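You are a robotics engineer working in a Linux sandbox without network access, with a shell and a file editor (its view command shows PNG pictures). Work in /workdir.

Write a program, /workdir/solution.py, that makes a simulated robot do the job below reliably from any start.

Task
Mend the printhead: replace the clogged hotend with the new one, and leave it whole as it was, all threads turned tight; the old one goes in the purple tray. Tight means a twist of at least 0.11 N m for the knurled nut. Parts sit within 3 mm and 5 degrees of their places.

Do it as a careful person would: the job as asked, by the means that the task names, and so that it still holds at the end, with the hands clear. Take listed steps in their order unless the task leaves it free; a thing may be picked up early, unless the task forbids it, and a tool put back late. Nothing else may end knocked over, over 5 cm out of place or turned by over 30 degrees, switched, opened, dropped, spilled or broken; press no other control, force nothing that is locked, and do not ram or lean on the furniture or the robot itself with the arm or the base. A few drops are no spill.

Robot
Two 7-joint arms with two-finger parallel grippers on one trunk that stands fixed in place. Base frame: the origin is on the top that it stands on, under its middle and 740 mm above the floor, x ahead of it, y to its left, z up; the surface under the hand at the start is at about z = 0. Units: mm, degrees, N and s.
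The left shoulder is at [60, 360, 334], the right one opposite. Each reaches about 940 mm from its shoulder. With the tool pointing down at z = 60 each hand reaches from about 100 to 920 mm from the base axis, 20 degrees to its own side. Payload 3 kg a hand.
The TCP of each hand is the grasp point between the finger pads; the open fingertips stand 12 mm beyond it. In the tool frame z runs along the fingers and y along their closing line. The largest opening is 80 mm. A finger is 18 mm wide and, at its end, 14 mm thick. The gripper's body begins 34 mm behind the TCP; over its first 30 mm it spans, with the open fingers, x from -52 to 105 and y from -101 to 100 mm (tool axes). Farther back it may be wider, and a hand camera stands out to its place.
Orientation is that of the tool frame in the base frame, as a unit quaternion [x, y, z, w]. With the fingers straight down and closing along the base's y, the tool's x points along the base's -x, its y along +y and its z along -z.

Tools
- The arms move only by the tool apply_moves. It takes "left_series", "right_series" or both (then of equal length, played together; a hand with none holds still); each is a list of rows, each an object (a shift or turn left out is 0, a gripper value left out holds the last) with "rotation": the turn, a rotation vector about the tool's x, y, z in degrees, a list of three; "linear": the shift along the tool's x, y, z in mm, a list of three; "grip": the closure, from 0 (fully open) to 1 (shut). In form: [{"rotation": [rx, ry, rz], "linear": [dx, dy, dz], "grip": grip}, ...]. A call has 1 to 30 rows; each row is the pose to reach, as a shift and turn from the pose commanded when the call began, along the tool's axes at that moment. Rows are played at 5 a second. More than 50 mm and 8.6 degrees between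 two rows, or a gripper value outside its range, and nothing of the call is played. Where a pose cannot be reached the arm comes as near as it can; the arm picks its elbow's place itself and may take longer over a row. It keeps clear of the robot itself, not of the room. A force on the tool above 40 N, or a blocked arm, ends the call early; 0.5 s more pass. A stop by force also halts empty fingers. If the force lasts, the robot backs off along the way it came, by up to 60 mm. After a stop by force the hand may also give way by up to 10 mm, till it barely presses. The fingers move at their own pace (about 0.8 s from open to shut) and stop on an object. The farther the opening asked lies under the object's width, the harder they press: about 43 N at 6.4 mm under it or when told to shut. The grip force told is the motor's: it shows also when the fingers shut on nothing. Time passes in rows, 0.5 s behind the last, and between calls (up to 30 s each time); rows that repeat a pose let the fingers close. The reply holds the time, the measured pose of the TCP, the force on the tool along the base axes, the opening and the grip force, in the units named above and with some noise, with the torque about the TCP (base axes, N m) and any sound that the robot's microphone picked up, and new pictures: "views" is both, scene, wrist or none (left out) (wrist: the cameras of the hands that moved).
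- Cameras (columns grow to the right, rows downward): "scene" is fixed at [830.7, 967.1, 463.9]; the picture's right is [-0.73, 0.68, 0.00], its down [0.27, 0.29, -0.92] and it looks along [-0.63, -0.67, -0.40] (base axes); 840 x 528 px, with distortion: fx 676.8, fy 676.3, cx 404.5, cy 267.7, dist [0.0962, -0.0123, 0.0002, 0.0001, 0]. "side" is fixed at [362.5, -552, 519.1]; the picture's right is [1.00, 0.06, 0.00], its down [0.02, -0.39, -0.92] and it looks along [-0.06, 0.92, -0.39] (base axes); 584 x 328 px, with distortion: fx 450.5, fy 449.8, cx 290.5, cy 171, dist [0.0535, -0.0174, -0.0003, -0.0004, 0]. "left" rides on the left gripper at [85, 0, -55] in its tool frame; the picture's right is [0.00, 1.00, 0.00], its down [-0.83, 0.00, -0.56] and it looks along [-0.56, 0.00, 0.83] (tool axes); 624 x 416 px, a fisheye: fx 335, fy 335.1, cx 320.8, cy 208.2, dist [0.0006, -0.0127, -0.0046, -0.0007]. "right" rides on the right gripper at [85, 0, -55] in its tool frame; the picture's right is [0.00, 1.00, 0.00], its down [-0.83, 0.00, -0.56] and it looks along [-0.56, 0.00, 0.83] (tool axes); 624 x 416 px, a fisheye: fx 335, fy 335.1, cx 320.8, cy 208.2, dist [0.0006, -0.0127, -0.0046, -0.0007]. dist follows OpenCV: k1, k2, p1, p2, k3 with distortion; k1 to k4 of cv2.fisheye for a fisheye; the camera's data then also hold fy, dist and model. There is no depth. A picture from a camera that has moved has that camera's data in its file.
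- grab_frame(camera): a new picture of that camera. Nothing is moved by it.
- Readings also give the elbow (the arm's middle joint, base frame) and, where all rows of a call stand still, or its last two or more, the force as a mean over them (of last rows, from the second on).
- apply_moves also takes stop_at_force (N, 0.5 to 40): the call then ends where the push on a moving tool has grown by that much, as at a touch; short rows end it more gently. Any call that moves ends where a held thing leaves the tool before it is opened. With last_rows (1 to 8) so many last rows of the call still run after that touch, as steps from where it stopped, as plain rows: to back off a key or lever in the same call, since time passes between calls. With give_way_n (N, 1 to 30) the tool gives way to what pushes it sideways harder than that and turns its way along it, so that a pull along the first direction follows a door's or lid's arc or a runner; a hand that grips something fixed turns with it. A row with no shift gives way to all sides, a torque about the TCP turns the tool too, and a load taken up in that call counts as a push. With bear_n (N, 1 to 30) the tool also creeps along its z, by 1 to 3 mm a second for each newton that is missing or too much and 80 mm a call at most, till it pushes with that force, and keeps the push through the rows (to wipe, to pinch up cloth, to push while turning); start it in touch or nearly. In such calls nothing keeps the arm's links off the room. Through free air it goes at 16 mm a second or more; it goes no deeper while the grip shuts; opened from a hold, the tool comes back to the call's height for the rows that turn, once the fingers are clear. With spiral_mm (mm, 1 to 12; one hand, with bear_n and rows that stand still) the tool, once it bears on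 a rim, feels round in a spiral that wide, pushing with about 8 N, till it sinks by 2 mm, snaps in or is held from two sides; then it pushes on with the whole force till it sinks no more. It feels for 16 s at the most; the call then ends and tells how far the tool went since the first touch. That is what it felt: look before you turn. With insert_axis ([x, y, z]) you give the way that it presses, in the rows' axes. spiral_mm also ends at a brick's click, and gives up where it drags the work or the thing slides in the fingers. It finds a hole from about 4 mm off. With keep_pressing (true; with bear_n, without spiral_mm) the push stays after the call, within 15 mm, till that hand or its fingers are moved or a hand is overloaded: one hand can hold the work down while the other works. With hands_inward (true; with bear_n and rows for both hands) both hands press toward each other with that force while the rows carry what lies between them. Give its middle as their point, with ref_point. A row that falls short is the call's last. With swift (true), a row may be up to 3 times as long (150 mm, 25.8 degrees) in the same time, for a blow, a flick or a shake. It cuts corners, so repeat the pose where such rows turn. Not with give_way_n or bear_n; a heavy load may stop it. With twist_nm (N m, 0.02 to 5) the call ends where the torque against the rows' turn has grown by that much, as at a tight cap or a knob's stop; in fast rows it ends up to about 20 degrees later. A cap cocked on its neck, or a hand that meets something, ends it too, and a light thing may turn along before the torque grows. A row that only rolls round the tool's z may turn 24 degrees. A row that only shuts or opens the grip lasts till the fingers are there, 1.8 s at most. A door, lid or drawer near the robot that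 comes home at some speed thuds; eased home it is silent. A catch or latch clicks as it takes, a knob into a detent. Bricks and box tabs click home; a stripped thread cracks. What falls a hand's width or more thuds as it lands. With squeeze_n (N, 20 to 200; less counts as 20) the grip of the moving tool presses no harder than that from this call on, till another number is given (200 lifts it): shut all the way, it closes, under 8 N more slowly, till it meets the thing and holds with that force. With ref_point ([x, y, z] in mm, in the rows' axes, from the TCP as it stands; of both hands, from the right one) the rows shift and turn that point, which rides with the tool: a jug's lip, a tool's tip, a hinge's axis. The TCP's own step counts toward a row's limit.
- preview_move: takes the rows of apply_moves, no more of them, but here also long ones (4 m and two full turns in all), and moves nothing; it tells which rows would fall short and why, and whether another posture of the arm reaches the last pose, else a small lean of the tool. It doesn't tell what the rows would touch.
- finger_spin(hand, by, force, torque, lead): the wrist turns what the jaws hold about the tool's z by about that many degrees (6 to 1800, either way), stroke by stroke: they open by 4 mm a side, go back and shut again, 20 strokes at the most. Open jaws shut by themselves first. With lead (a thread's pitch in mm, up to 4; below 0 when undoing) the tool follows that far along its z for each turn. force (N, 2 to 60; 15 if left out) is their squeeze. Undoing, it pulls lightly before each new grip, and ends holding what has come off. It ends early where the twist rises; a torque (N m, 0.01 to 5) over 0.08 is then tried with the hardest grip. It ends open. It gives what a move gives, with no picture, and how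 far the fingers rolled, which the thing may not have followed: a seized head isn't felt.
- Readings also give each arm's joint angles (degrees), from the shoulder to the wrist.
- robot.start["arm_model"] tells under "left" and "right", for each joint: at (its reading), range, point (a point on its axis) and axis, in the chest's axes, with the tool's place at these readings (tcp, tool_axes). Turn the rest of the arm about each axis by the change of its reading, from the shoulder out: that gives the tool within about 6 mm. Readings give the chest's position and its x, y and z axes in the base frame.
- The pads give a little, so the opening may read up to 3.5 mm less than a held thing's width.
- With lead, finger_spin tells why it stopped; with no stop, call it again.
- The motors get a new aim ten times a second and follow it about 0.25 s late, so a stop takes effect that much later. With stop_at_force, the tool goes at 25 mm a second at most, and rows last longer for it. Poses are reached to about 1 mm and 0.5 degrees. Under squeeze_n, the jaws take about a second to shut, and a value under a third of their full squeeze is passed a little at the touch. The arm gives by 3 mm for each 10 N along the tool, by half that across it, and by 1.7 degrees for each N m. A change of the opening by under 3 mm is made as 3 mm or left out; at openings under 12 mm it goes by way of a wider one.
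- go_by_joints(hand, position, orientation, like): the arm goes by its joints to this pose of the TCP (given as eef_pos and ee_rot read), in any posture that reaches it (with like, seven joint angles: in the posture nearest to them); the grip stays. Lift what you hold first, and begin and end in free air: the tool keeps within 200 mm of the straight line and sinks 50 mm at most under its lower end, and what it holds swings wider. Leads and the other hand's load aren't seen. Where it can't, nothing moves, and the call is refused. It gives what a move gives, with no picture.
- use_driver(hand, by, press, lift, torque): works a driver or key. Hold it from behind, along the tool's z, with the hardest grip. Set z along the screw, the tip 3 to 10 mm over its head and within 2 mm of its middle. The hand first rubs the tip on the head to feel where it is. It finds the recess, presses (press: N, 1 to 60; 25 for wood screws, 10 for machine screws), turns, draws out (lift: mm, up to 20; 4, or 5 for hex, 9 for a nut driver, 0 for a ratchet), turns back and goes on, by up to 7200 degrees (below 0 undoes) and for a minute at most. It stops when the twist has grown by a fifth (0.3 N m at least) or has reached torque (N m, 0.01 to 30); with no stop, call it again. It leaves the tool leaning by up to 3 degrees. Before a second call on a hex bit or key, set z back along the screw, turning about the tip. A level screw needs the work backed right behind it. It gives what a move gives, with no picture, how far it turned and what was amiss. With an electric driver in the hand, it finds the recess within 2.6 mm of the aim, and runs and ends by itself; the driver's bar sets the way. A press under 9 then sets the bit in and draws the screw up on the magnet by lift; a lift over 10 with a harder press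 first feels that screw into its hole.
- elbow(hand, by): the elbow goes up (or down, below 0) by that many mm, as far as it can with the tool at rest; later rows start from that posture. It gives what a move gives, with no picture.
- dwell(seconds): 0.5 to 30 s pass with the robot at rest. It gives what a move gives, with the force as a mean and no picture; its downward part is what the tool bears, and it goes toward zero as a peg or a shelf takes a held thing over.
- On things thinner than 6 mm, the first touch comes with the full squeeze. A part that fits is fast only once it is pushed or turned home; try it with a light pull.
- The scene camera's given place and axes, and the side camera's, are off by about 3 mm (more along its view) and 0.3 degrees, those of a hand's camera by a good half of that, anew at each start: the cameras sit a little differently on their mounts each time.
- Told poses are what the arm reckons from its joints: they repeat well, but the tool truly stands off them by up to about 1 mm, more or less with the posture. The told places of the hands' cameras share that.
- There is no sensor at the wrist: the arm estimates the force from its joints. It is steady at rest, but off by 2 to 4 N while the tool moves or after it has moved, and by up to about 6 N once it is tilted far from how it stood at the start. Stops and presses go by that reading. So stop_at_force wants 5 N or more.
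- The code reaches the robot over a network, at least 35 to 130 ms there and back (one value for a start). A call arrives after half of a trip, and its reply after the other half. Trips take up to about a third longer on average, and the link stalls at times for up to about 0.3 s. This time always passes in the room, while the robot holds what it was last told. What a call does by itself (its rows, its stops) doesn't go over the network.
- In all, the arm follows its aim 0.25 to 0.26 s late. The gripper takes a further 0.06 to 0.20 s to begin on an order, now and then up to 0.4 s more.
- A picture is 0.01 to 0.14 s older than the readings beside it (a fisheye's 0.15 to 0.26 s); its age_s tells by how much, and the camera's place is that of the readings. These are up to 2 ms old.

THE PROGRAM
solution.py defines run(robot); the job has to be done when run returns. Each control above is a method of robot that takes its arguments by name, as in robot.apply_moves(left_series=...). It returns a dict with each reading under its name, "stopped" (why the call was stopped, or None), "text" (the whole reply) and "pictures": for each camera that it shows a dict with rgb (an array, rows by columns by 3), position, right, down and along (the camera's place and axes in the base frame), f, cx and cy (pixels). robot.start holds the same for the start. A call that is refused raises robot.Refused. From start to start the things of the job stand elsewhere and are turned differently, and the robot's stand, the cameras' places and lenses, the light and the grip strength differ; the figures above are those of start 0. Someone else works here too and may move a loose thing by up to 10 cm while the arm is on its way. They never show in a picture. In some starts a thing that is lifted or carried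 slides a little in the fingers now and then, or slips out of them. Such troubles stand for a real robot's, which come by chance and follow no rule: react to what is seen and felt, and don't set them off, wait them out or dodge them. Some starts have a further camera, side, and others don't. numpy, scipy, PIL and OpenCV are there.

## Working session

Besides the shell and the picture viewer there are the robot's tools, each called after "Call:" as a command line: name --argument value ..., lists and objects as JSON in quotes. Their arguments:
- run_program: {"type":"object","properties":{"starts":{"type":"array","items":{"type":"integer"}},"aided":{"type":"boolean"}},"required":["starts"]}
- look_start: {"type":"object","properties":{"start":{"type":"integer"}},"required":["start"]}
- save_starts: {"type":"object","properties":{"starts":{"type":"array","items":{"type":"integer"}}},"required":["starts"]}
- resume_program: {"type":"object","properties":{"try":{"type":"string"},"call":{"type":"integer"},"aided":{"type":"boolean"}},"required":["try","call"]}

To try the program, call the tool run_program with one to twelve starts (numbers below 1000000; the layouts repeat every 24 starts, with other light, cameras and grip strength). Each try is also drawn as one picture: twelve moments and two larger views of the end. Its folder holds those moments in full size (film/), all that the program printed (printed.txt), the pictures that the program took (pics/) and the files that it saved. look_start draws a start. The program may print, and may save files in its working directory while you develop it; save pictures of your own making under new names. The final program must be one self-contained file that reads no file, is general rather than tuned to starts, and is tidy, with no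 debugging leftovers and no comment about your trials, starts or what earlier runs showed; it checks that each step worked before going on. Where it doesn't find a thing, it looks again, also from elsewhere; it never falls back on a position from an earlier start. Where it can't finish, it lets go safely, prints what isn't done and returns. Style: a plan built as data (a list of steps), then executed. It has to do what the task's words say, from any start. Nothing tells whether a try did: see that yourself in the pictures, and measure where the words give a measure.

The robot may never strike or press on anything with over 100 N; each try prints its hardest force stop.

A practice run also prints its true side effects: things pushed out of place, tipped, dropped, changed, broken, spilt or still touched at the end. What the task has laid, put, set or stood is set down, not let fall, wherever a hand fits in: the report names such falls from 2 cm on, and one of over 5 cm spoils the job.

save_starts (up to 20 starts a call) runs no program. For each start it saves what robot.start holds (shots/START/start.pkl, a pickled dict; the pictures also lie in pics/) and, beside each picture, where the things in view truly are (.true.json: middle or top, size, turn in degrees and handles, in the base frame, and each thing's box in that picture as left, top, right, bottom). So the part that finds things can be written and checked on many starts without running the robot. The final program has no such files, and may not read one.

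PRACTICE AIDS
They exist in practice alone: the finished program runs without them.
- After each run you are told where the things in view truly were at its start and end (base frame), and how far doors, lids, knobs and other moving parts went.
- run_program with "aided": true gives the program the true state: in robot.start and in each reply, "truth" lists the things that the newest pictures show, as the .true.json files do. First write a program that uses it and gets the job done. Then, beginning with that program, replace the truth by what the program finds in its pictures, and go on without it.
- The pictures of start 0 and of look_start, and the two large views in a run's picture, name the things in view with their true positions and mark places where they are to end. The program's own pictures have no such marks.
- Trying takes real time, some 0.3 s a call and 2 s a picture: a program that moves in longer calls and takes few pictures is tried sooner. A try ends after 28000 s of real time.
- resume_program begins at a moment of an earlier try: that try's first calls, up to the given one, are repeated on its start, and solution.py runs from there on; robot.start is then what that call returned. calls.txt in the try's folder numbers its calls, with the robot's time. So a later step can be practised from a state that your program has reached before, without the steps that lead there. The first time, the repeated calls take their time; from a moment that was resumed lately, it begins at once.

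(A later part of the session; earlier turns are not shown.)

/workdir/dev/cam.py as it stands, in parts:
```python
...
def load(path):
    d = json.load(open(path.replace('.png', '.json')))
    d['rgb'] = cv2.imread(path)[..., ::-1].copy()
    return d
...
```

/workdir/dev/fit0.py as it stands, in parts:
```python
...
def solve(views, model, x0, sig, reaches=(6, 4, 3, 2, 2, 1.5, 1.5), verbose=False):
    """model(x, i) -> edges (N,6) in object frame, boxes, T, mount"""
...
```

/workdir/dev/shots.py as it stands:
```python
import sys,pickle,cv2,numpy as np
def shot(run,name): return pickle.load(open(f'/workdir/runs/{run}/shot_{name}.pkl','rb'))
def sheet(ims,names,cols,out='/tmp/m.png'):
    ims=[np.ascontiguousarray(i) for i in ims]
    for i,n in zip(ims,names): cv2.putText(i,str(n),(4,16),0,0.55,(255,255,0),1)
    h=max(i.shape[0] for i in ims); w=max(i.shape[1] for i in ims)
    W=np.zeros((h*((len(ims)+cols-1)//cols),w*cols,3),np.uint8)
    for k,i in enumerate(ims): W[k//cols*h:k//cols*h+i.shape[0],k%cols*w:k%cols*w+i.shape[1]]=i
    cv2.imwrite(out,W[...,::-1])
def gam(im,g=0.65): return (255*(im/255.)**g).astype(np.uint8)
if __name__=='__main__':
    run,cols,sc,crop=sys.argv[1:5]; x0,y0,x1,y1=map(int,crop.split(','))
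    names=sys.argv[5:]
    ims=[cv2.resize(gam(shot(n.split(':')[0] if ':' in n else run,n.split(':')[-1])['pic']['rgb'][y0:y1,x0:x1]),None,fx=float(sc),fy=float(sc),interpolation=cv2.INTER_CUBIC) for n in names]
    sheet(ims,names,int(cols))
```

View /tmp/m1.png

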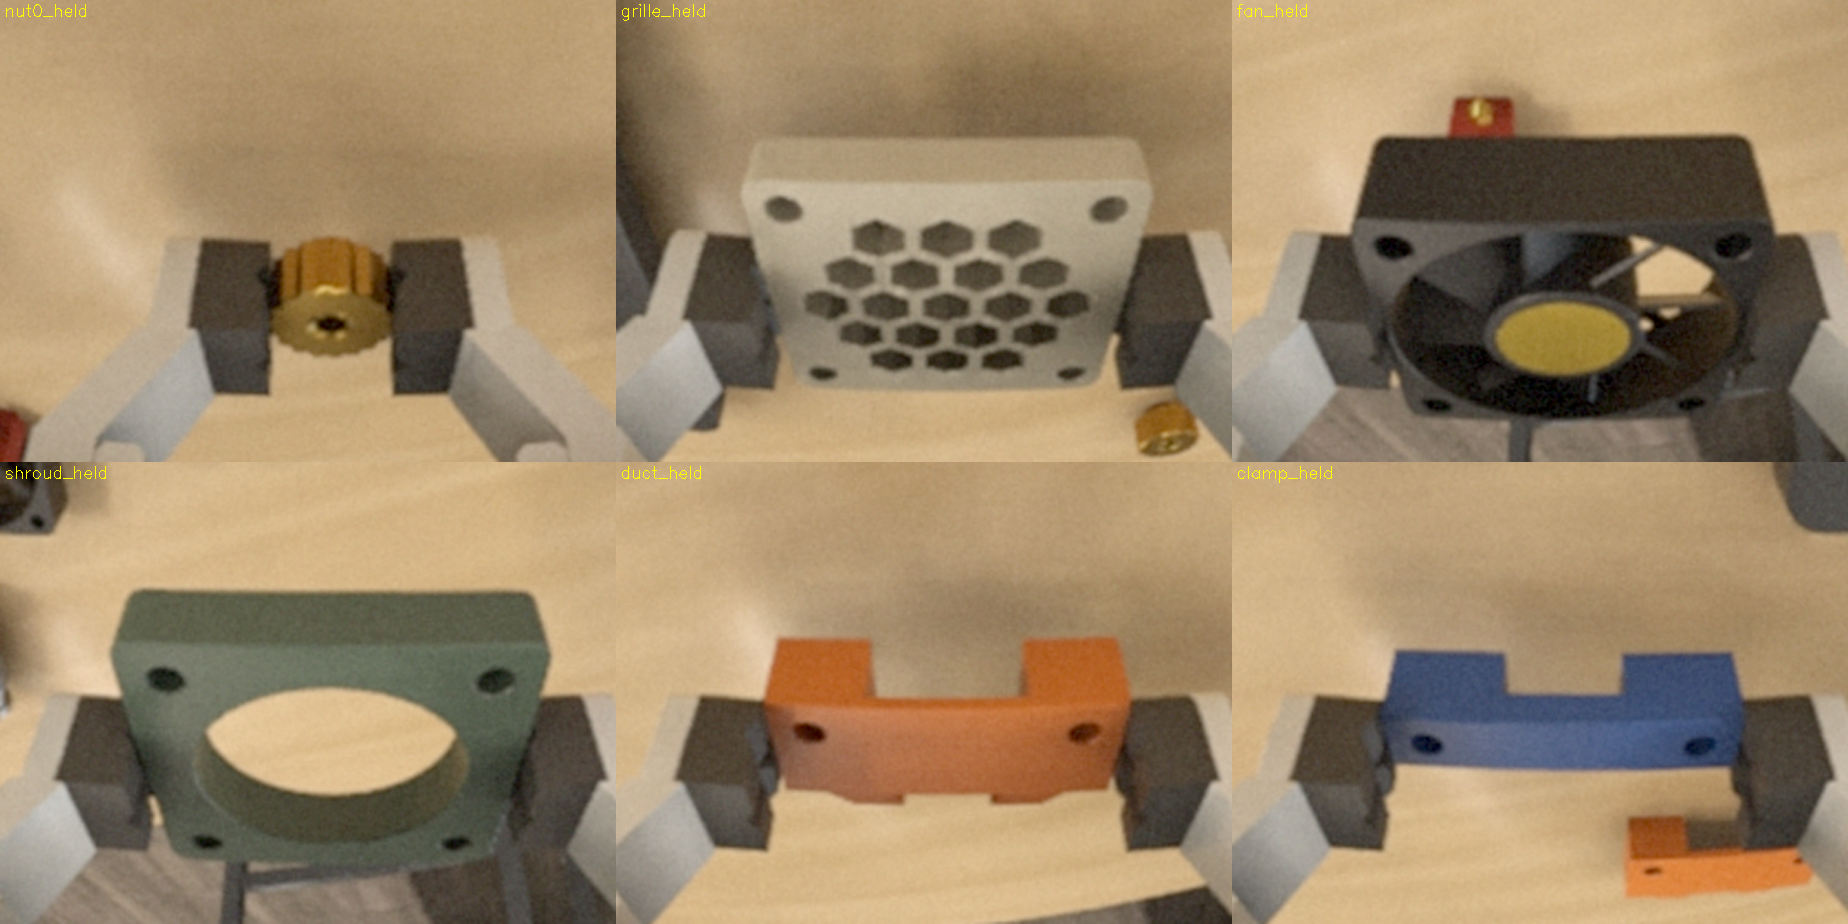

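View /tmp/m2.png

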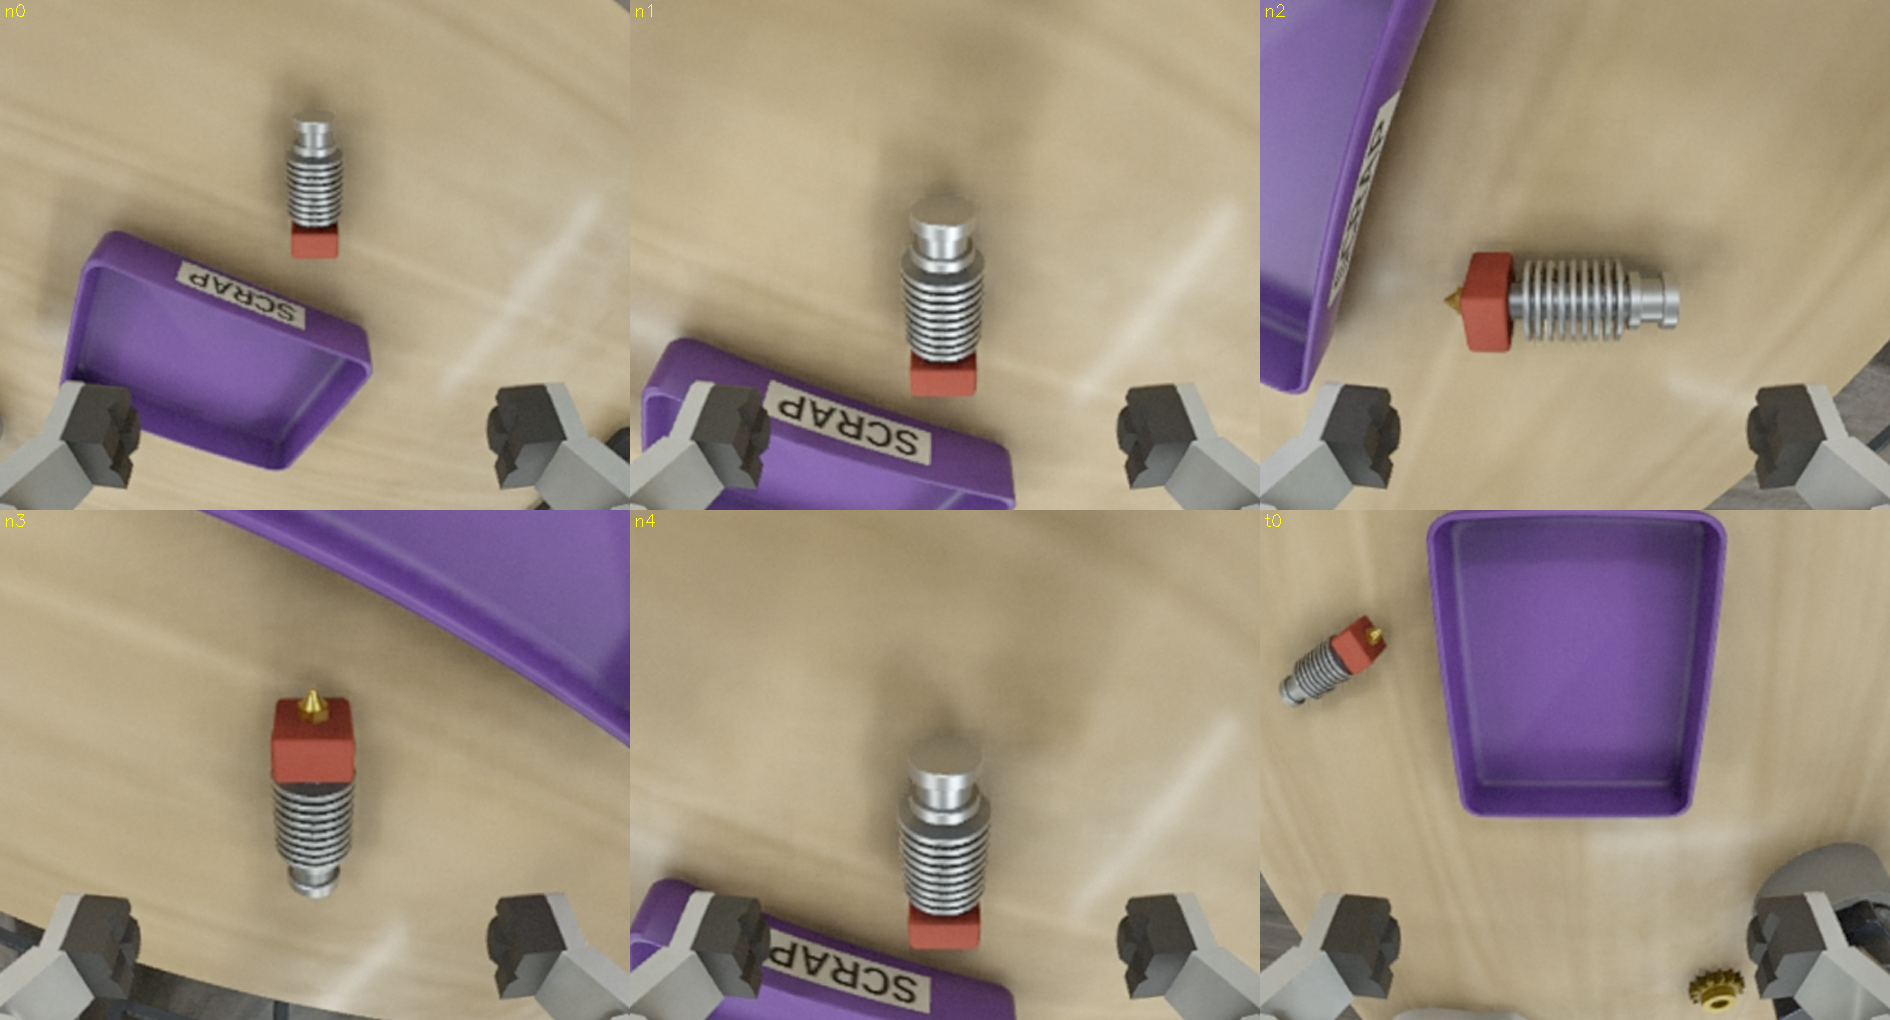

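```bash
cd /workdir; cat > dev/m1.py <<'EOF'
import sys,glob,pickle; sys.path.insert(0,'/workdir/dev')
import numpy as np
from scipy.spatial.transform import Rotation as Rot
np.set_printoptions(precision=3,suppress=True,linewidth=200)
for run in ['009_start97','009_start100','010_start110','010_start111','006_start4','006_start28']:
  for hand in ('left','right'):
    A=[];P=[]
    for f in glob.glob(f'runs/{run}/shot_*.pkl'):
        if ('shot_left' in f)!=(hand=='left'): continue
        s=pickle.load(open(f,'rb')); pic=s['pic']; C=np.array([pic['right'],pic['down'],pic['along']]).T
        A.append(Rot.from_matrix(s['R'].T@C)); P.append(s['R'].T@(np.array(pic['position'])-s['p']))
    if not A: continue
    M=Rot.concatenate(A).mean(); 
    print(run,hand,len(A),(Rot.from_matrix([[0,-1,0],[1,0,0],[0,0,1]]).inv()*M).as_rotvec(degrees=True),np.mean(P,0),np.std(P,0),pic['f'],pic['fy'],pic['cx'],pic['cy'],pic['rgb'].shape)
EOF
python3 dev/m1.py
```

```text
009_start97 left 3 [-34.177   0.157   0.136] [ 84.862   0.67  -55.314] [0.388 0.253 0.46 ] 335.0 335.1 320.8 208.2 (416, 624, 3)
009_start97 right 20 [-34.189   0.018   0.11 ] [ 84.773   0.186 -55.107] [0.409 0.29  0.296] 335.0 335.1 320.8 208.2 (416, 624, 3)
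009_start100 left 3 [-34.231  -0.085  -0.03 ] [ 84.561  -0.243 -55.701] [0.326 0.663 0.226] 335.0 335.1 320.8 208.2 (416, 624, 3)
009_start100 right 20 [-34.212  -0.007  -0.116] [ 84.975  -0.443 -55.074] [0.406 0.566 0.122] 335.0 335.1 320.8 208.2 (416, 624, 3)
010_start110 left 3 [-34.134  -0.009   0.116] [ 85.338  -0.733 -55.02 ] [0.596 0.145 0.388] 335.0 335.1 320.8 208.2 (416, 624, 3)
010_start110 right 10 [-34.178  -0.058   0.131] [ 84.991  -0.076 -55.017] [0.523 0.339 0.168] 335.0 335.1 320.8 208.2 (416, 624, 3)
010_start111 left 3 [-34.236   0.023   0.035] [ 85.765   0.375 -54.642] [0.325 0.764 0.304] 335.0 335.1 320.8 208.2 (416, 624, 3)
010_start111 right 10 [-34.246  -0.015   0.032] [ 85.312   0.14  -54.913] [0.278 0.662 0.185] 335.0 335.1 320.8 208.2 (416, 624, 3)
006_start4 right 44 [-34.245  -0.006   0.03 ] [ 85.489  -0.1   -54.949] [0.45  0.339 0.173] 335.0 335.1 320.8 208.2 (416, 624, 3)
006_start28 right 44 [-34.203   0.006  -0.01 ] [ 85.398   0.192 -54.951] [0.483 0.296 0.209] 335.0 335.1 320.8 208.2 (416, 624, 3)
```

```bash
cd /workdir; cat > src/a_geometry.py <<'EOF'
"""Replace the clogged hotend of a printhead and put the head together again.

Units are mm, degrees and N. A pose is a 4 x 4 matrix in the base frame. Each thing has its own
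frame, with the origin under its middle; on the head, +y points from the nozzle to the motor.
"""
import itertools
import re

import cv2
import numpy as np
from numpy.linalg import inv, norm
from scipy import ndimage
from scipy.spatial.transform import Rotation


class Trouble(Exception):
    """A step has not worked."""


# ------------------------------------------------------------------------------------ geometry

UP = np.array([0., 0., 1.])


def pose(x=0., y=0., z=0., rx=0., ry=0., rz=0.):
    """A shift and a rotation vector as a matrix."""
    matrix = np.eye(4)
    matrix[:3, :3] = Rotation.from_rotvec([rx, ry, rz], degrees=True).as_matrix()
    matrix[:3, 3] = x, y, z
    return matrix


def motion(start, end):
    """The shift and the rotation vector from one pose to another, in the axes of the first."""
    step = inv(start) @ end
    return np.r_[step[:3, 3], Rotation.from_matrix(step[:3, :3]).as_rotvec(degrees=True)]


def carry(matrix, points):
    return np.asarray(points, float) @ matrix[:3, :3].T + matrix[:3, 3]


def unit(vectors):
    return vectors / (norm(vectors, axis=-1, keepdims=True) + 1e-12)


def dot(a, b):
    return (a * b).sum(-1)


def circle(degrees):
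    return np.stack([np.cos(np.radians(degrees)), np.sin(np.radians(degrees))], -1)


def yaw_of(matrix):
    return np.degrees(np.arctan2(-matrix[0, 1], matrix[1, 1]))


def wrap(degrees, period=360.):
    return (degrees + period / 2) % period - period / 2


EOF
cat > src/b_shapes.py <<'EOF'
# -------------------------------------------------------------------------------------- shapes

class Solid:
    """A prism with rounded corners, so a box or a cylinder, that stands on the z axis of `frame`.

    `edges` names those of its edges that show well in a picture: t(op), b(ottom) and s(ides).
    """

    def __init__(self, colour, half_x, half_y, corner, bottom, top, frame, edges):
        self.colour, self.frame, self.edges = colour, frame, edges
        self.core, self.corner = np.array([half_x, half_y]) - corner, corner
        self.bottom, self.top = bottom, top
        outward = circle(np.arange(2.5, 360, 5))
        self.rim = np.sign(outward) * self.core + corner * outward

    def placed(self, frame):
        return Solid(self.colour, *(self.core + self.corner), self.corner, self.bottom, self.top,
                     frame @ self.frame, self.edges)

    def distance(self, points):
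        """Signed distance of points from the surface."""
        local = carry(inv(self.frame), points)
        side = np.abs(local[..., :2]) - self.core
        side = norm(np.maximum(side, 0), axis=-1) + np.minimum(side.max(-1), 0) - self.corner
        end = np.maximum(self.bottom - local[..., 2], local[..., 2] - self.top)
        return np.hypot(np.maximum(side, 0), np.maximum(end, 0)) + np.minimum(np.maximum(side, end), 0)

    def slabs(self):
        """Pairs of parallel planes, just under the surface: normal, low and high offset."""
        outward = circle(np.arange(0, 180, 22.5))
        reach = np.abs(outward) @ self.core + .98 * self.corner - .2
        normals = np.r_[np.c_[outward, 0 * reach], [UP]] @ self.frame[:3, :3].T
        shift = normals @ self.frame[:3, 3]
        return np.c_[normals, np.r_[-reach, self.bottom + .2] + shift, np.r_[reach, self.top - .2] + shift]

    def end_edges(self):
        """Points on the two end faces' outlines, each with its direction."""
        loop = np.r_[self.rim, self.rim[:1]]
        run = np.r_[0, np.cumsum(norm(np.diff(loop, axis=0), axis=1))]
        count = 2 * int(np.clip(run[-1] / 7, 5, 32))
        at = (np.arange(count) + .25) / count * run[-1]
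        points = np.c_[np.interp(at, run, loop[:, 0]), np.interp(at, run, loop[:, 1])]
        along = np.c_[unit(np.diff(loop, axis=0))[np.searchsorted(run, at) - 1], 0 * at]
        return [np.c_[carry(self.frame, np.c_[points, z + 0 * at]), along @ self.frame[:3, :3].T]
                for key, z in (('t', self.top), ('b', self.bottom)) if key in self.edges]

    def side_edges(self, eye):
        """Points on the two lines where the side wall ends as seen from `eye`."""
        eye = carry(inv(self.frame), eye)[:2]
        rays = self.rim - eye
        bearing = np.arctan2(rays @ [eye[1], -eye[0]], -rays @ eye)
        count = int(np.clip((self.top - self.bottom) / 3, 1, 8))
        heights = self.bottom + (np.arange(count) + .5) / count * (self.top - self.bottom)
        points = [[*self.rim[k], z] for k in (bearing.argmin(), bearing.argmax()) for z in heights]
        return np.c_[carry(self.frame, points), np.tile(self.frame[:3, 2], (len(points), 1))]


def box(colour, half_x, y0, y1, bottom, top, x=0., corner=0., edges='tbs'):
    return Solid(colour, half_x, (y1 - y0) / 2, corner, bottom, top, pose(x, (y0 + y1) / 2), edges)


def post(colour, radius, bottom, top, x=0., y=0., edges='tbs'):
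    return Solid(colour, radius, radius, radius, bottom, top, pose(x, y), edges)


def ring(radius, z, x=0., y=0., colour=None):
    """The rim of a hole or of a flat mark."""
    return post(colour, radius, z - .41, z, x, y, 't')


def barrel(colour, radius, y0, y1, edges='tbs'):
    """A cylinder on the axis of a hotend."""
    return Solid(colour, radius, radius, radius, y0, y1, pose(z=11, rx=-90), edges)


class Shape:
    """Solids that belong together, and further lines that are drawn on them."""

    def __init__(self, solids, lines=np.zeros((0, 6))):
        self.solids, self.lines = solids, lines
        self.slabs = np.array([solid.slabs() for solid in solids if solid.top - solid.bottom > .5])
        self.fixed_edges = np.vstack([lines] + [edge for solid in solids for edge in solid.end_edges()])

    def joined(self, other, frame):
        lines = np.c_[carry(frame, other.lines[:, :3]), other.lines[:, 3:] @ frame[:3, :3].T]
        return Shape(self.solids + [solid.placed(frame) for solid in other.solids], np.r_[self.lines, lines])

    def distance(self, points):
        return np.min([solid.distance(points) for solid in self.solids if solid.top - solid.bottom > .5], 0)

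    def hides(self, points, eye):
        normals = self.slabs[..., :3]
        start, slope = normals @ points.T, normals @ (eye - points).T + 1e-9
        low, high = (self.slabs[..., 3:4] - start) / slope, (self.slabs[..., 4:] - start) / slope
        enter, leave = np.minimum(low, high).max(1), np.maximum(low, high).min(1)
        return (np.maximum(enter, 0) < np.minimum(leave, 1)).any(0)

    def edges(self, eye):
        """The edge points that are seen from `eye`, each with its direction."""
        edges = np.vstack([self.fixed_edges] + [s.side_edges(eye) for s in self.solids if 's' in s.edges])
        return edges[~self.hides(edges[:, :3], eye)]


EOF
cat > src/d_vision.py <<'EOF'
# -------------------------------------------------------------------------------------- vision

CAMERA = pose(85, 0, -55, rz=90) @ pose(rx=-34.2)


def gripper(opening):
    """Fingers and palm in the tool frame."""
    solids = [box(None, 24, -103, 103, -100, -33)]
    for side in (-1, 1):
        for half_x, inner, outer, back, front in ((11, -1, 17, -9, 14), (13, 2, 32, -40, -8)):
            solids.append(box(None, half_x, *sorted(side * (opening / 2 + np.array([inner, outer]))), back, front))
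    return Shape(solids)


class View:
    """One picture of a hand camera, with the pose of the tool that took it."""

    def __init__(self, picture, tcp, opening, mount):
        self.picture, self.mount = picture, mount
        self.tool = pose(*tcp)
        self.tool[:3, :3] = np.array([picture['right'], picture['down'], picture['along']]).T @ CAMERA[:3, :3].T
        self.image = cv2.GaussianBlur(picture['rgb'].astype(np.float32), (0, 0), .6)
        self.blinds = [(gripper(opening), self.tool)]

    @property
    def eye(self):
        return (self.tool @ self.mount)[:3, 3]

    def project(self, points, correction=np.eye(4)):
        local = carry(inv(self.tool @ self.mount @ correction), points)
        radius = np.hypot(local[..., 0], local[..., 1]) + 1e-9
        angle = np.minimum(np.arctan2(radius, local[..., 2]), 1.3)
        bent = angle * np.polyval([*self.picture['dist'][::-1], 1], angle * angle) / radius
        p = self.picture
        return local[..., :2] * bent[..., None] * [p['f'], p['fy']] + [p['cx'], p['cy']]

    def shows(self, points):
        pixels = self.project(points)
        seen = ((pixels > 5) & (pixels < np.array(self.image.shape[1::-1]) - 6)).all(-1)
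        for shape, place in self.blinds:
            seen &= ~shape.hides(carry(inv(place), points), carry(inv(place), self.eye))
        return seen

    def contrast(self, pixels, normals, offsets):
        """How fast the colour changes along each normal, at offsets half a pixel apart."""
        steps = np.r_[offsets[0] - .5, offsets, offsets[-1] + .5]
        profile = 0
        for aside in (-.7, 0, .7):
            at = (pixels + aside * normals[:, ::-1] * [1, -1])[:, None] + steps[:, None] * normals[:, None]
            at = at.astype(np.float32)
            profile = profile + cv2.remap(self.image, at[..., 0], at[..., 1], cv2.INTER_CUBIC) / 3
        return norm(profile[:, 2:] - profile[:, :-2], axis=2)


def sight(view, shape, place, free):
    """Where the shape's edges should show, their normals, and how they move with each unknown."""
    edges = shape.edges(carry(inv(place), view.eye))
    edges = edges[view.shows(carry(place, edges[:, :3]))]
    points = carry(place, edges[:, :3])
    pixels = view.project(points)
    normals = unit(view.project(carry(place, edges[:, :3] + .2 * edges[:, 3:])) - pixels)[:, ::-1] * [1, -1]
    slopes = []
    for k in free:
        nudge = pose(*np.eye(6)[k % 6] * .01)
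        moved = view.project(carry(place @ nudge, edges[:, :3])) if k < 6 else view.project(points, nudge)
        slopes.append(dot(moved - pixels, normals) / .01)
    return pixels, normals, np.array(slopes).T


def snap(views, shape, guess, spans):
    """The pose within `spans` of the guess at which most edges meet a contrast, and its score."""
    free = np.flatnonzero(spans)
    total, count, trials = 0, 0, None
    for view in views:
        pixels, normals, slopes = sight(view, shape, guess, free)
        if len(pixels) < 10:
            continue
        if trials is None:
            travel = np.percentile(np.abs(slopes), 80, axis=0) * np.array(spans)[free]
            trials = np.array(list(itertools.product(*(
                np.linspace(-span, span, 2 * int(np.clip(far / 1.3, 1, 11)) + 1)
                for span, far in zip(np.array(spans)[free], travel)))), np.float32)
        reach = int(np.abs(slopes).max(0) @ np.array(spans)[free]) + 6
        contrast = np.sqrt(view.contrast(pixels, normals, np.arange(-reach, reach + .1, .5)))
        ridge = ndimage.gaussian_filter1d(contrast, 1) - ndimage.gaussian_filter1d(contrast, 7)
        index = np.rint(2 * (trials @ slopes.T.astype(np.float32) + reach)).astype(int)
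        total = total + np.minimum(ridge, 1.5)[np.arange(len(pixels)), index].sum(1)
        count += len(pixels)
    if not count:
        return guess, 0.
    step = np.zeros(6)
    step[free] = trials[total.argmax()]
    return guess @ pose(*step), total.max() / count


def fit(views, shape, guess, slack):
    """Lay the shape's edges on those in the pictures; returns the pose and the share that agrees.

    `slack` is how far each of the pose's six numbers may be off the guess; with six more numbers,
    the camera's place on its mount is found as well.
    """
    slack = np.array(slack, float)
    free = np.flatnonzero(slack)
    place, moved, share = guess, np.zeros(len(free)), 0.
    for reach in (3.5, 2.5, 2, 1.5, 1.5):
        offsets = np.arange(-reach - .5, reach + .6, .5)
        slopes, misses, strengths = [], [], []
        for view in views:
            pixels, normals, slope = sight(view, shape, place, free)
            if len(pixels) < 10:
                continue
            contrast = view.contrast(pixels, normals, offsets)
            before, middle, after = contrast[:, :-2], contrast[:, 1:-1], contrast[:, 2:]
            peaks = (middle >= before) * (middle > after) * middle
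            best = np.arange(len(pixels)), (peaks * np.exp(-.8 * (offsets[1:-1] / reach) ** 2)).argmax(1)
            bend = np.minimum((before - 2 * middle + after)[best], -1e-6)
            slopes.append(slope)
            misses.append(offsets[1:-1][best[1]] + np.clip(.25 * (before - after)[best] / bend, -.25, .25))
            strengths.append(np.clip((peaks[best] - 3) / 10, 0, 1))
        if not slopes:
            return guess, 0.
        slope, miss, strength = np.vstack(slopes), np.hstack(misses), np.hstack(strengths)
        change, prior = np.zeros(len(free)), slack[free] ** -2
        for _ in range(8):
            weight = 4 * strength / (1 + (4 * (miss - slope @ change) / reach) ** 2) ** 2
            change = np.linalg.solve(np.diag(prior) + slope.T @ (slope * weight[:, None]),
                                     slope.T @ (weight * miss) - prior * moved)
        moved += change
        step = np.zeros(12)
        step[free] = change
        place = place @ pose(*step[:6])
        for view in views:
            view.mount = view.mount @ pose(*step[6:])
        share = ((np.abs(miss - slope @ change) < .7) & (strength > .15)).mean()
    return place, share


EOF
cat > dev/lib.py <<'EOF'
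import sys,glob,pickle,os,time; sys.path.insert(0,'/workdir/dev')
from shots import shot,sheet,gam
for _f in sorted(glob.glob('/workdir/src/[a-z]_*.py')): exec(compile(open(_f).read(),_f,'exec'))
np.set_printoptions(precision=2,suppress=True,linewidth=200)
OFF = {'head carriage': 24, 'neck clamp': 0, 'cooling duct': -9, 'clogged hotend': -3.5, 'new hotend': -3.5}
def tpose(s,name,k=0):
    c=[t for t in s['truth'] if t['name']==name][k]
    ctr=c.get('centre') or c['top']; z=c['foot_top_z'][0] if 'foot_top_z' in c else 0
    return pose(ctr[0],ctr[1],z,rz=c['yaw'])@pose(0,-OFF.get(name,0),0)
def view(s,mount=None): return View(s['pic'],s['p'],s['w'],CAMERA if mount is None else mount)
def draw(v,shape,place,sc=3,pad=25,size=None):
    px,n,_=sight(v,shape,place,[0]); off=np.arange(-2,2.1,.5); c=v.contrast(px,n,off); k=c.argmax(1)
    x0,y0=np.maximum(px.min(0)-pad,0).astype(int); x1,y1=np.minimum(px.max(0)+pad,[624,416]).astype(int)
    if size: sc=min(size/(x1-x0),size/(y1-y0))
    im=cv2.resize(gam(v.picture['rgb'][y0:y1,x0:x1]),None,fx=sc,fy=sc,interpolation=cv2.INTER_CUBIC)
    for (u,w),kk,cc in zip(px,k,c.max(1)):
        cv2.circle(im,(int(((u-x0+.5)*sc-.5)*8),int(((w-y0+.5)*sc-.5)*8)),11,(0,0,255) if cc<4.5 else (0,255,0) if abs(off[kk])<.6 else (255,0,0),-1,cv2.LINE_AA,3)
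    return im
EOF
cat > dev/cal.py <<'EOF'
from lib import *
def bundle(items, g0, free, sig=1.5, reaches=(5,4,3,2,2,1.5,1.5,1.5), mounts=None, focal=False):
    """items: (run, [shots], builder(g)->Shape, guess, slack); the mount is per run, the dims are shared"""
    runs=sorted({i[0] for i in items}); g=dict(g0); M={r:(mounts or {}).get(r,CAMERA) for r in runs}
    P=[i[3].copy() for i in items]; V=[[view(s) for s in i[1]] for i in items]
    n=len(free)+7*len(runs)+6*len(items); x=np.zeros(n); F={r:0. for r in runs}
    sg=np.r_[[sig]*len(free),([1.5,1.5,2.5,.2,.2,.2,1 if focal else 1e-4] if mounts is None else [1e-3]*7)*len(runs),np.hstack([np.array(i[4])+1e-4 for i in items])]
    for reach in reaches:
        Js,rs,ws,who=[],[],[],[]; cache={}
        for k,(run,S,build,_,_) in enumerate(items):
            if build not in cache: cache[build]=(build(g),[build(dict(g,**{f:g[f]+.01})) for f in free])
            sh,dsh=cache[build]
            for v,s in zip(V[k],S):
                v.mount=M[run]; v.picture=dict(s['pic'],f=s['pic']['f']*(1+F[run]/100),fy=s['pic']['fy']*(1+F[run]/100)); eye=carry(inv(P[k]),v.eye)
                alle=lambda h: np.vstack([h.fixed_edges]+[q.side_edges(eye) for q in h.solids if 's' in q.edges])
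                E=alle(sh); ok=~sh.hides(E[:,:3],eye); ok&=v.shows(carry(P[k],E[:,:3]))
                px,nn,sl=sight(v,sh,P[k],range(12)); assert len(px)==ok.sum()
                if len(px)<10: continue
                J=np.zeros((len(px),n)); o=len(free)+7*runs.index(run); J[:,o:o+6]=sl[:,6:]; J[:,o+6]=dot(px-[320.8,208.2],nn)/100
                o=len(free)+7*len(runs)+6*k; J[:,o:o+6]=sl[:,:6]
                for j,h in enumerate(dsh):
                    E2=alle(h)
                    if len(E2)==len(E): J[:,j]=np.clip(dot(v.project(carry(P[k],E2[ok,:3]))-px,nn)/.01,-8,8)
                off=np.arange(-reach-.5,reach+.6,.5); c=v.contrast(px,nn,off); a,b,d=c[:,:-2],c[:,1:-1],c[:,2:]
                pk=(b>=a)*(b>d)*b; best=np.arange(len(px)),(pk*np.exp(-.8*(off[1:-1]/reach)**2)).argmax(1)
                Js.append(J); rs.append(off[1:-1][best[1]]+np.clip(.25*(a-d)[best]/np.minimum((a-2*b+d)[best],-1e-6),-.25,.25)); ws.append(np.clip((pk[best]-3)/10,0,1)); who+=[k]*len(px)
        J,r,w0=np.vstack(Js),np.hstack(rs),np.hstack(ws); d=np.zeros(n)
        for it in range(8):
            w=4*w0/(1+(4*(r-J@d)/reach)**2)**2; H=np.diag(sg**-2)+J.T@(J*w[:,None]); d=np.linalg.solve(H,J.T@(w*r)-x/sg**2)
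        x+=d
        for j,f in enumerate(free): g[f]+=d[j]
        for j,rn in enumerate(runs): o=len(free)+7*j; M[rn]=M[rn]@pose(*d[o:o+6]); F[rn]+=d[o+6]
        for k in range(len(items)): o=len(free)+7*len(runs)+6*k; P[k]=P[k]@pose(*d[o:o+6])
    sd=np.sqrt(np.diag(inv(H))); good=(np.abs(r-J@d)<.7)&(w0>.15); who=np.array(who)
    print(', '.join('%s=%.2f(%.2f)'%(f,g[f],sd[j]) for j,f in enumerate(free)))
    print('share',np.array([good[who==k].mean() for k in range(len(items))]))
    if mounts is None:
        for rn in runs: print(rn,motion(CAMERA,M[rn]),'f%%=%.2f'%F[rn])
    return g,M,P,V
EOF
cat > dev/c1.py <<'EOF'
from cal import *
G=dict(bx=58,by0=-54,by1=102,bz=12,bc=8,mx=21,my=66,mz=66,mc=5,rr=8.8,rb=5.5,rbz=66,sp=15.5,sr=2.5,sz=67,hp=8.6,ha=3.2,gx=25,gc=3,hr=2.2,nr=8.7,nh=2,nz=104,st=1.6,tr=2,tz=88,tt=101)
def hexes(g,z):
    cs=[[(a+b/2)*g['hp'],b*g['hp']*.866] for a in range(-2,3) for b in range(-2,3) if abs(a+b)<=2]
    return np.array([[*(c+g['ha']*n),z,-n[1],n[0],0] for c in np.array(cs) for n in circle(np.arange(0,360,60))])
def carriage(g):
    S=[box('dark',g['bx'],g['by0'],g['by1'],0,g['bz'],corner=g['bc'],edges='tb'),box('green',30.5,-32,92,24,31,edges=''),
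       box('pale',g['mx'],g['my']-g['mx'],g['my']+g['mx'],31,g['mz'],corner=g['mc'],edges='t'),ring(g['rr'],66,0,g['my']),ring(g['rb'],g['rbz'],0,g['my'])]
    S+=[ring(g['sr'],g['sz'],a*g['sp'],g['my']+b*g['sp']) for a in(-1,1) for b in(-1,1)]
    S+=[box('green',26,-32,-14,31,45,edges=''),box('green',26,14,26,31,45,edges=''),barrel(None,11,-28,14,'').placed(pose(z=34))]
    S+=[post(None,g['st'],45,g['tz'],20*a,-20*a,'s') for a in(-1,1)]+[post(None,g['tr'],g['tz'],g['tt'],20*a,-20*a,'s') for a in(-1,1)]
    return Shape(S)
def full(g):
    S=[box('pale',g['gx'],-g['gx'],g['gx'],84,92,corner=g['gc'],edges='t'),ring(g['hr'],92,20,20),ring(g['hr'],92,-20,-20),box(None,26.5,-26.5,26.5,45,69,edges=''),box(None,25,-25,25,69,84,edges=''),box(None,26,-44,-14,45,59,edges='')]
    S+=[post('brass',g['nr'],92,g['nz'],20*a,-20*a,'t') for a in(-1,1)]+[ring(g['nh'],g['nz'],20*a,-20*a) for a in(-1,1)]
    return carriage(g).joined(Shape(S,hexes(g,92)),np.eye(4))
if __name__=='__main__':
    items=[]
    for s in (97,100,101,104,105,106):
        run='009_start%d'%s; S=[shot(run,'c%d'%k) for k in range(7)]; T=tpose(S[0],'head carriage')
        items.append((run,S,full,T,[2,2,1,.1,.1,2]))
    for run in ('006_start4','006_start28'):
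        S=[shot(run,'h%d'%k) for k in range(3)]; items.append((run,S,full,tpose(S[0],'head carriage'),[2,2,1,.1,.1,2]))
        S=[shot(run,'hot%d'%k) for k in range(3)]; items.append((run,S,carriage,tpose(S[0],'head carriage'),[2,2,1,.1,.1,2]))
    g,M,P,V=bundle(items,G,[k for k in G if k not in('tz','tt')],focal=len(sys.argv)>1)
    for p in P: print(motion(np.eye(4),p))
    pickle.dump((g,M),open('/tmp/c1.pkl','wb'))
    sheet([draw(V[0][1],full(g),P[0],size=620),draw(V[1][2],full(g),P[1],size=620),draw(V[2][3],full(g),P[2],size=620),draw(V[9][0],carriage(g),P[9],size=620),draw(V[9][1],carriage(g),P[9],size=620),draw(V[9][2],carriage(g),P[9],size=620)],range(6),3)
EOF
cd dev; time python3 c1.py f; time python3 c1.py
```

```text
bx=57.75(0.04), by0=-53.77(0.05), by1=101.77(0.08), bz=12.90(0.09), bc=8.49(0.13), mx=21.05(0.01), my=66.02(0.02), mz=66.00(0.03), mc=5.30(0.06), rr=8.87(0.01), rb=5.50(1.50), rbz=66.00(1.50), sp=15.46(0.01), sr=2.57(0.01), sz=66.96(0.03), hp=8.59(0.00), ha=3.28(0.00), gx=25.04(0.01), gc=3.34(0.11), hr=2.31(0.01), nr=8.62(0.01), nh=2.23(0.01), nz=103.73(0.01), st=1.75(0.03), tr=2.13(0.04)
share [0.87 0.88 0.91 0.87 0.89 0.91 0.85 0.65 0.85 0.8 ]
006_start28 [ 0.64 -0.88 -0.5  -0.15 -0.12  0.41] f%=-0.58
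006_start4 [ 0.22 -0.71 -1.02 -0.06 -0.02  0.32] f%=-0.11
009_start100 [-1.34 -1.07  1.58 -0.21 -0.09  0.1 ] f%=-0.27
009_start101 [-0.57 -0.07  2.4  -0.18  0.19 -0.49] f%=-0.12
009_start104 [-0.83  1.2   0.78 -0.28 -0.16  0.29] f%=-0.07
009_start105 [ 0.43  0.52 -0.72 -0.16 -0.02  0.19] f%=-0.39
009_start106 [-1.4  -0.86  1.33 -0.05 -0.   -0.13] f%=0.03
009_start97 [-1.88 -0.34  2.73 -0.01  0.21 -0.06] f%=-0.21
[ 587.9  -231.3     0.94    0.04   -0.01  112.81]
[ 572.39 -363.03   -1.04   -0.12    0.13  117.94]
[ 460.76 -142.59    0.56   -0.04   -0.1  -161.12]
[ 655.22 -336.29   -0.26    0.04    0.11  118.74]
[ 541.77 -204.84    0.63   -0.01   -0.06  112.61]
[ 684.18 -313.77    0.89    0.02   -0.01 -167.56]
[ 573.14 -363.02   -0.66   -0.04    0.07  117.73]
[ 573.42 -361.88   -1.27    0.08    0.    116.93]
[ 572.6  -362.7    -0.22    0.     -0.01  117.5 ]
[ 572.59 -362.71   -0.58    0.05    0.05  117.54]
bx=57.64(0.03), by0=-53.67(0.04), by1=101.57(0.07), bz=13.10(0.08), bc=8.52(0.13), mx=21.04(0.01), my=65.99(0.02), mz=65.99(0.03), mc=5.30(0.06), rr=8.87(0.01), rb=5.50(1.50), rbz=66.00(1.50), sp=15.46(0.01), sr=2.57(0.01), sz=66.94(0.03), hp=8.59(0.00), ha=3.28(0.00), gx=25.04(0.01), gc=3.33(0.11), hr=2.30(0.01), nr=8.62(0.01), nh=2.23(0.01), nz=103.72(0.01), st=1.76(0.03), tr=2.15(0.05)
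share [0.88 0.88 0.91 0.87 0.89 0.9  0.86 0.66 0.85 0.8 ]
006_start28 [ 0.64 -1.01 -1.32 -0.18 -0.12  0.41] f%=-0.00
006_start4 [ 0.23 -0.78 -1.14 -0.09 -0.02  0.32] f%=0.00
009_start100 [-1.34 -1.13  1.24 -0.24 -0.09  0.1 ] f%=-0.00
009_start101 [-0.58 -0.1   2.29 -0.2   0.19 -0.5 ] f%=0.00
009_start104 [-0.84  1.18  0.73 -0.29 -0.16  0.29] f%=0.00
009_start105 [ 0.43  0.43 -1.19 -0.19 -0.02  0.2 ] f%=-0.00
009_start106 [-1.39 -0.85  1.42 -0.05 -0.01 -0.13] f%=0.00
009_start97 [-1.89 -0.39  2.51 -0.03  0.22 -0.06] f%=-0.00
[ 587.9  -231.3     0.93    0.04   -0.01  112.8 ]
[ 572.39 -363.02   -1.05   -0.11    0.13  117.93]
[ 460.77 -142.59    0.56   -0.04   -0.1  -161.12]
[ 655.22 -336.28   -0.24    0.04    0.11  118.74]
[ 541.78 -204.84    0.59   -0.02   -0.07  112.59]
[ 684.18 -313.78    0.91    0.02   -0.02 -167.56]
[ 573.15 -363.01   -0.66   -0.04    0.07  117.72]
[ 573.44 -361.89   -1.26    0.06    0.    116.93]
[ 572.6  -362.68   -0.31    0.01   -0.02  117.48]
[ 572.55 -362.69   -0.69    0.05    0.02  117.54]
real	0m29.894s
user	0m32.175s
sys	0m0.645s

real	0m29.686s
user	0m32.500s
sys	0m0.438s
```

View /tmp/m.png

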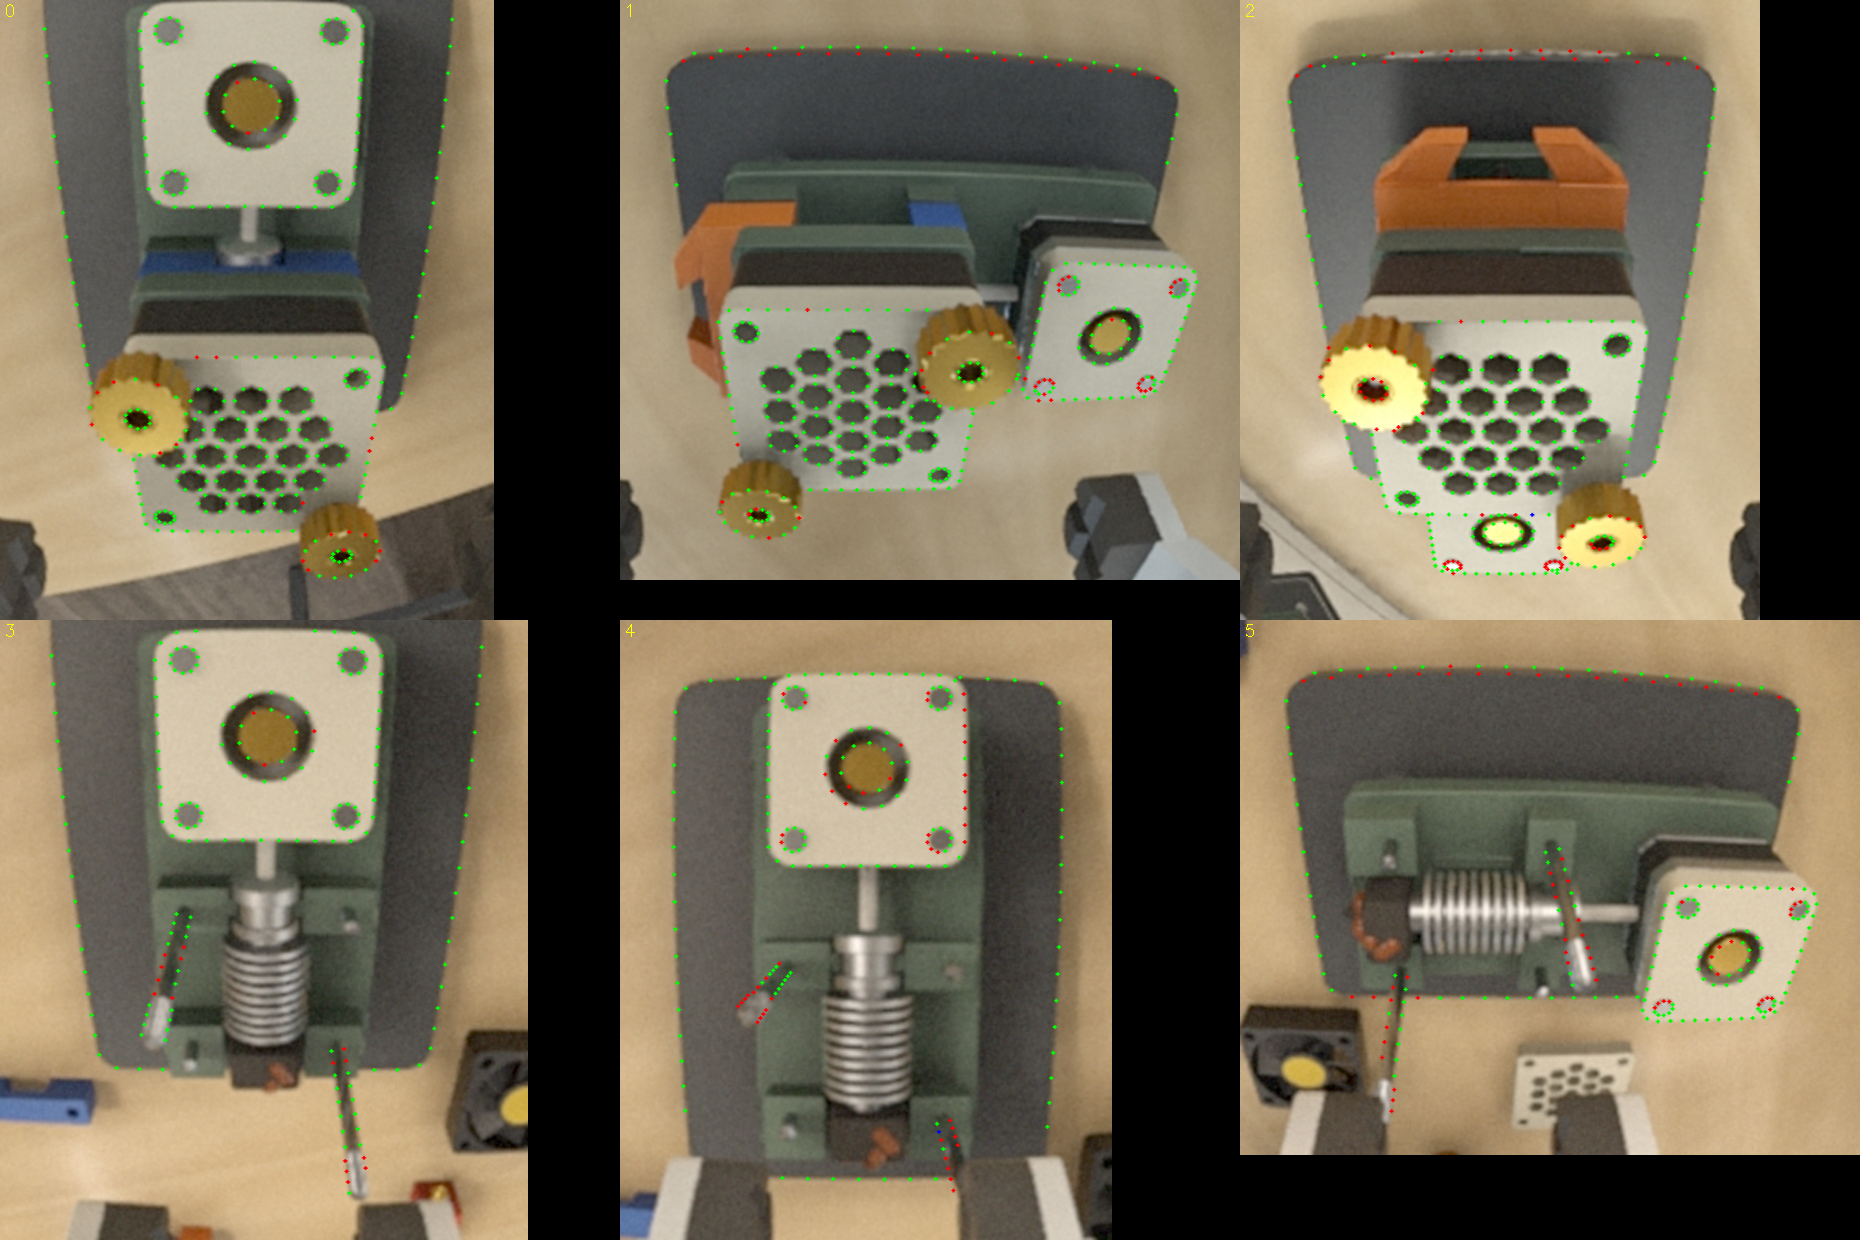

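```bash
cd /workdir/dev; cat > c2.py <<'EOF'
from lib import *
g,M=pickle.load(open('/tmp/c1.pkl','rb'))
def rectify(v,T,z,x0,x1,y0,y1,sc=9,grid=10):
    X,Y=np.meshgrid(np.arange(x0,x1,1/sc),np.arange(y1,y0,-1/sc))
    uv=v.project(carry(T,np.stack([X,Y,X*0+z],-1))).astype(np.float32)
    im=gam(cv2.remap(v.picture['rgb'],uv[...,0],uv[...,1],cv2.INTER_CUBIC),.6)
    for x in range(int(np.ceil(x0/grid))*grid,int(x1)+1,grid):
        for y in range(int(np.ceil(y0/grid))*grid,int(y1)+1,grid):
            cv2.drawMarker(im,(int((x-x0)*sc),int((y1-y)*sc)),(255,0,255) if (x,y)!=(0,0) else (255,0,0),cv2.MARKER_CROSS,7,1)
    return im
if __name__=='__main__':
    T=pose(572.58,-362.7,-.5,rz=117.5); m=M['006_start28']
    ims=[rectify(view(shot('006_start28',n),m),T,59,-34,34,-50,10) for n in('duct_top','duct_top2','h2')]
    T=pose(460.77,-142.59,.56,rz=-161.12); m=M['009_start101']
    ims+=[rectify(view(shot('009_start101',n),m),T,z,-34,34,-55,5) for n,z in(('c3',59),('c3',45),('c2',59))]
    sheet(ims,range(6),3)
EOF
python3 c2.py
```

```text
(no output)
```

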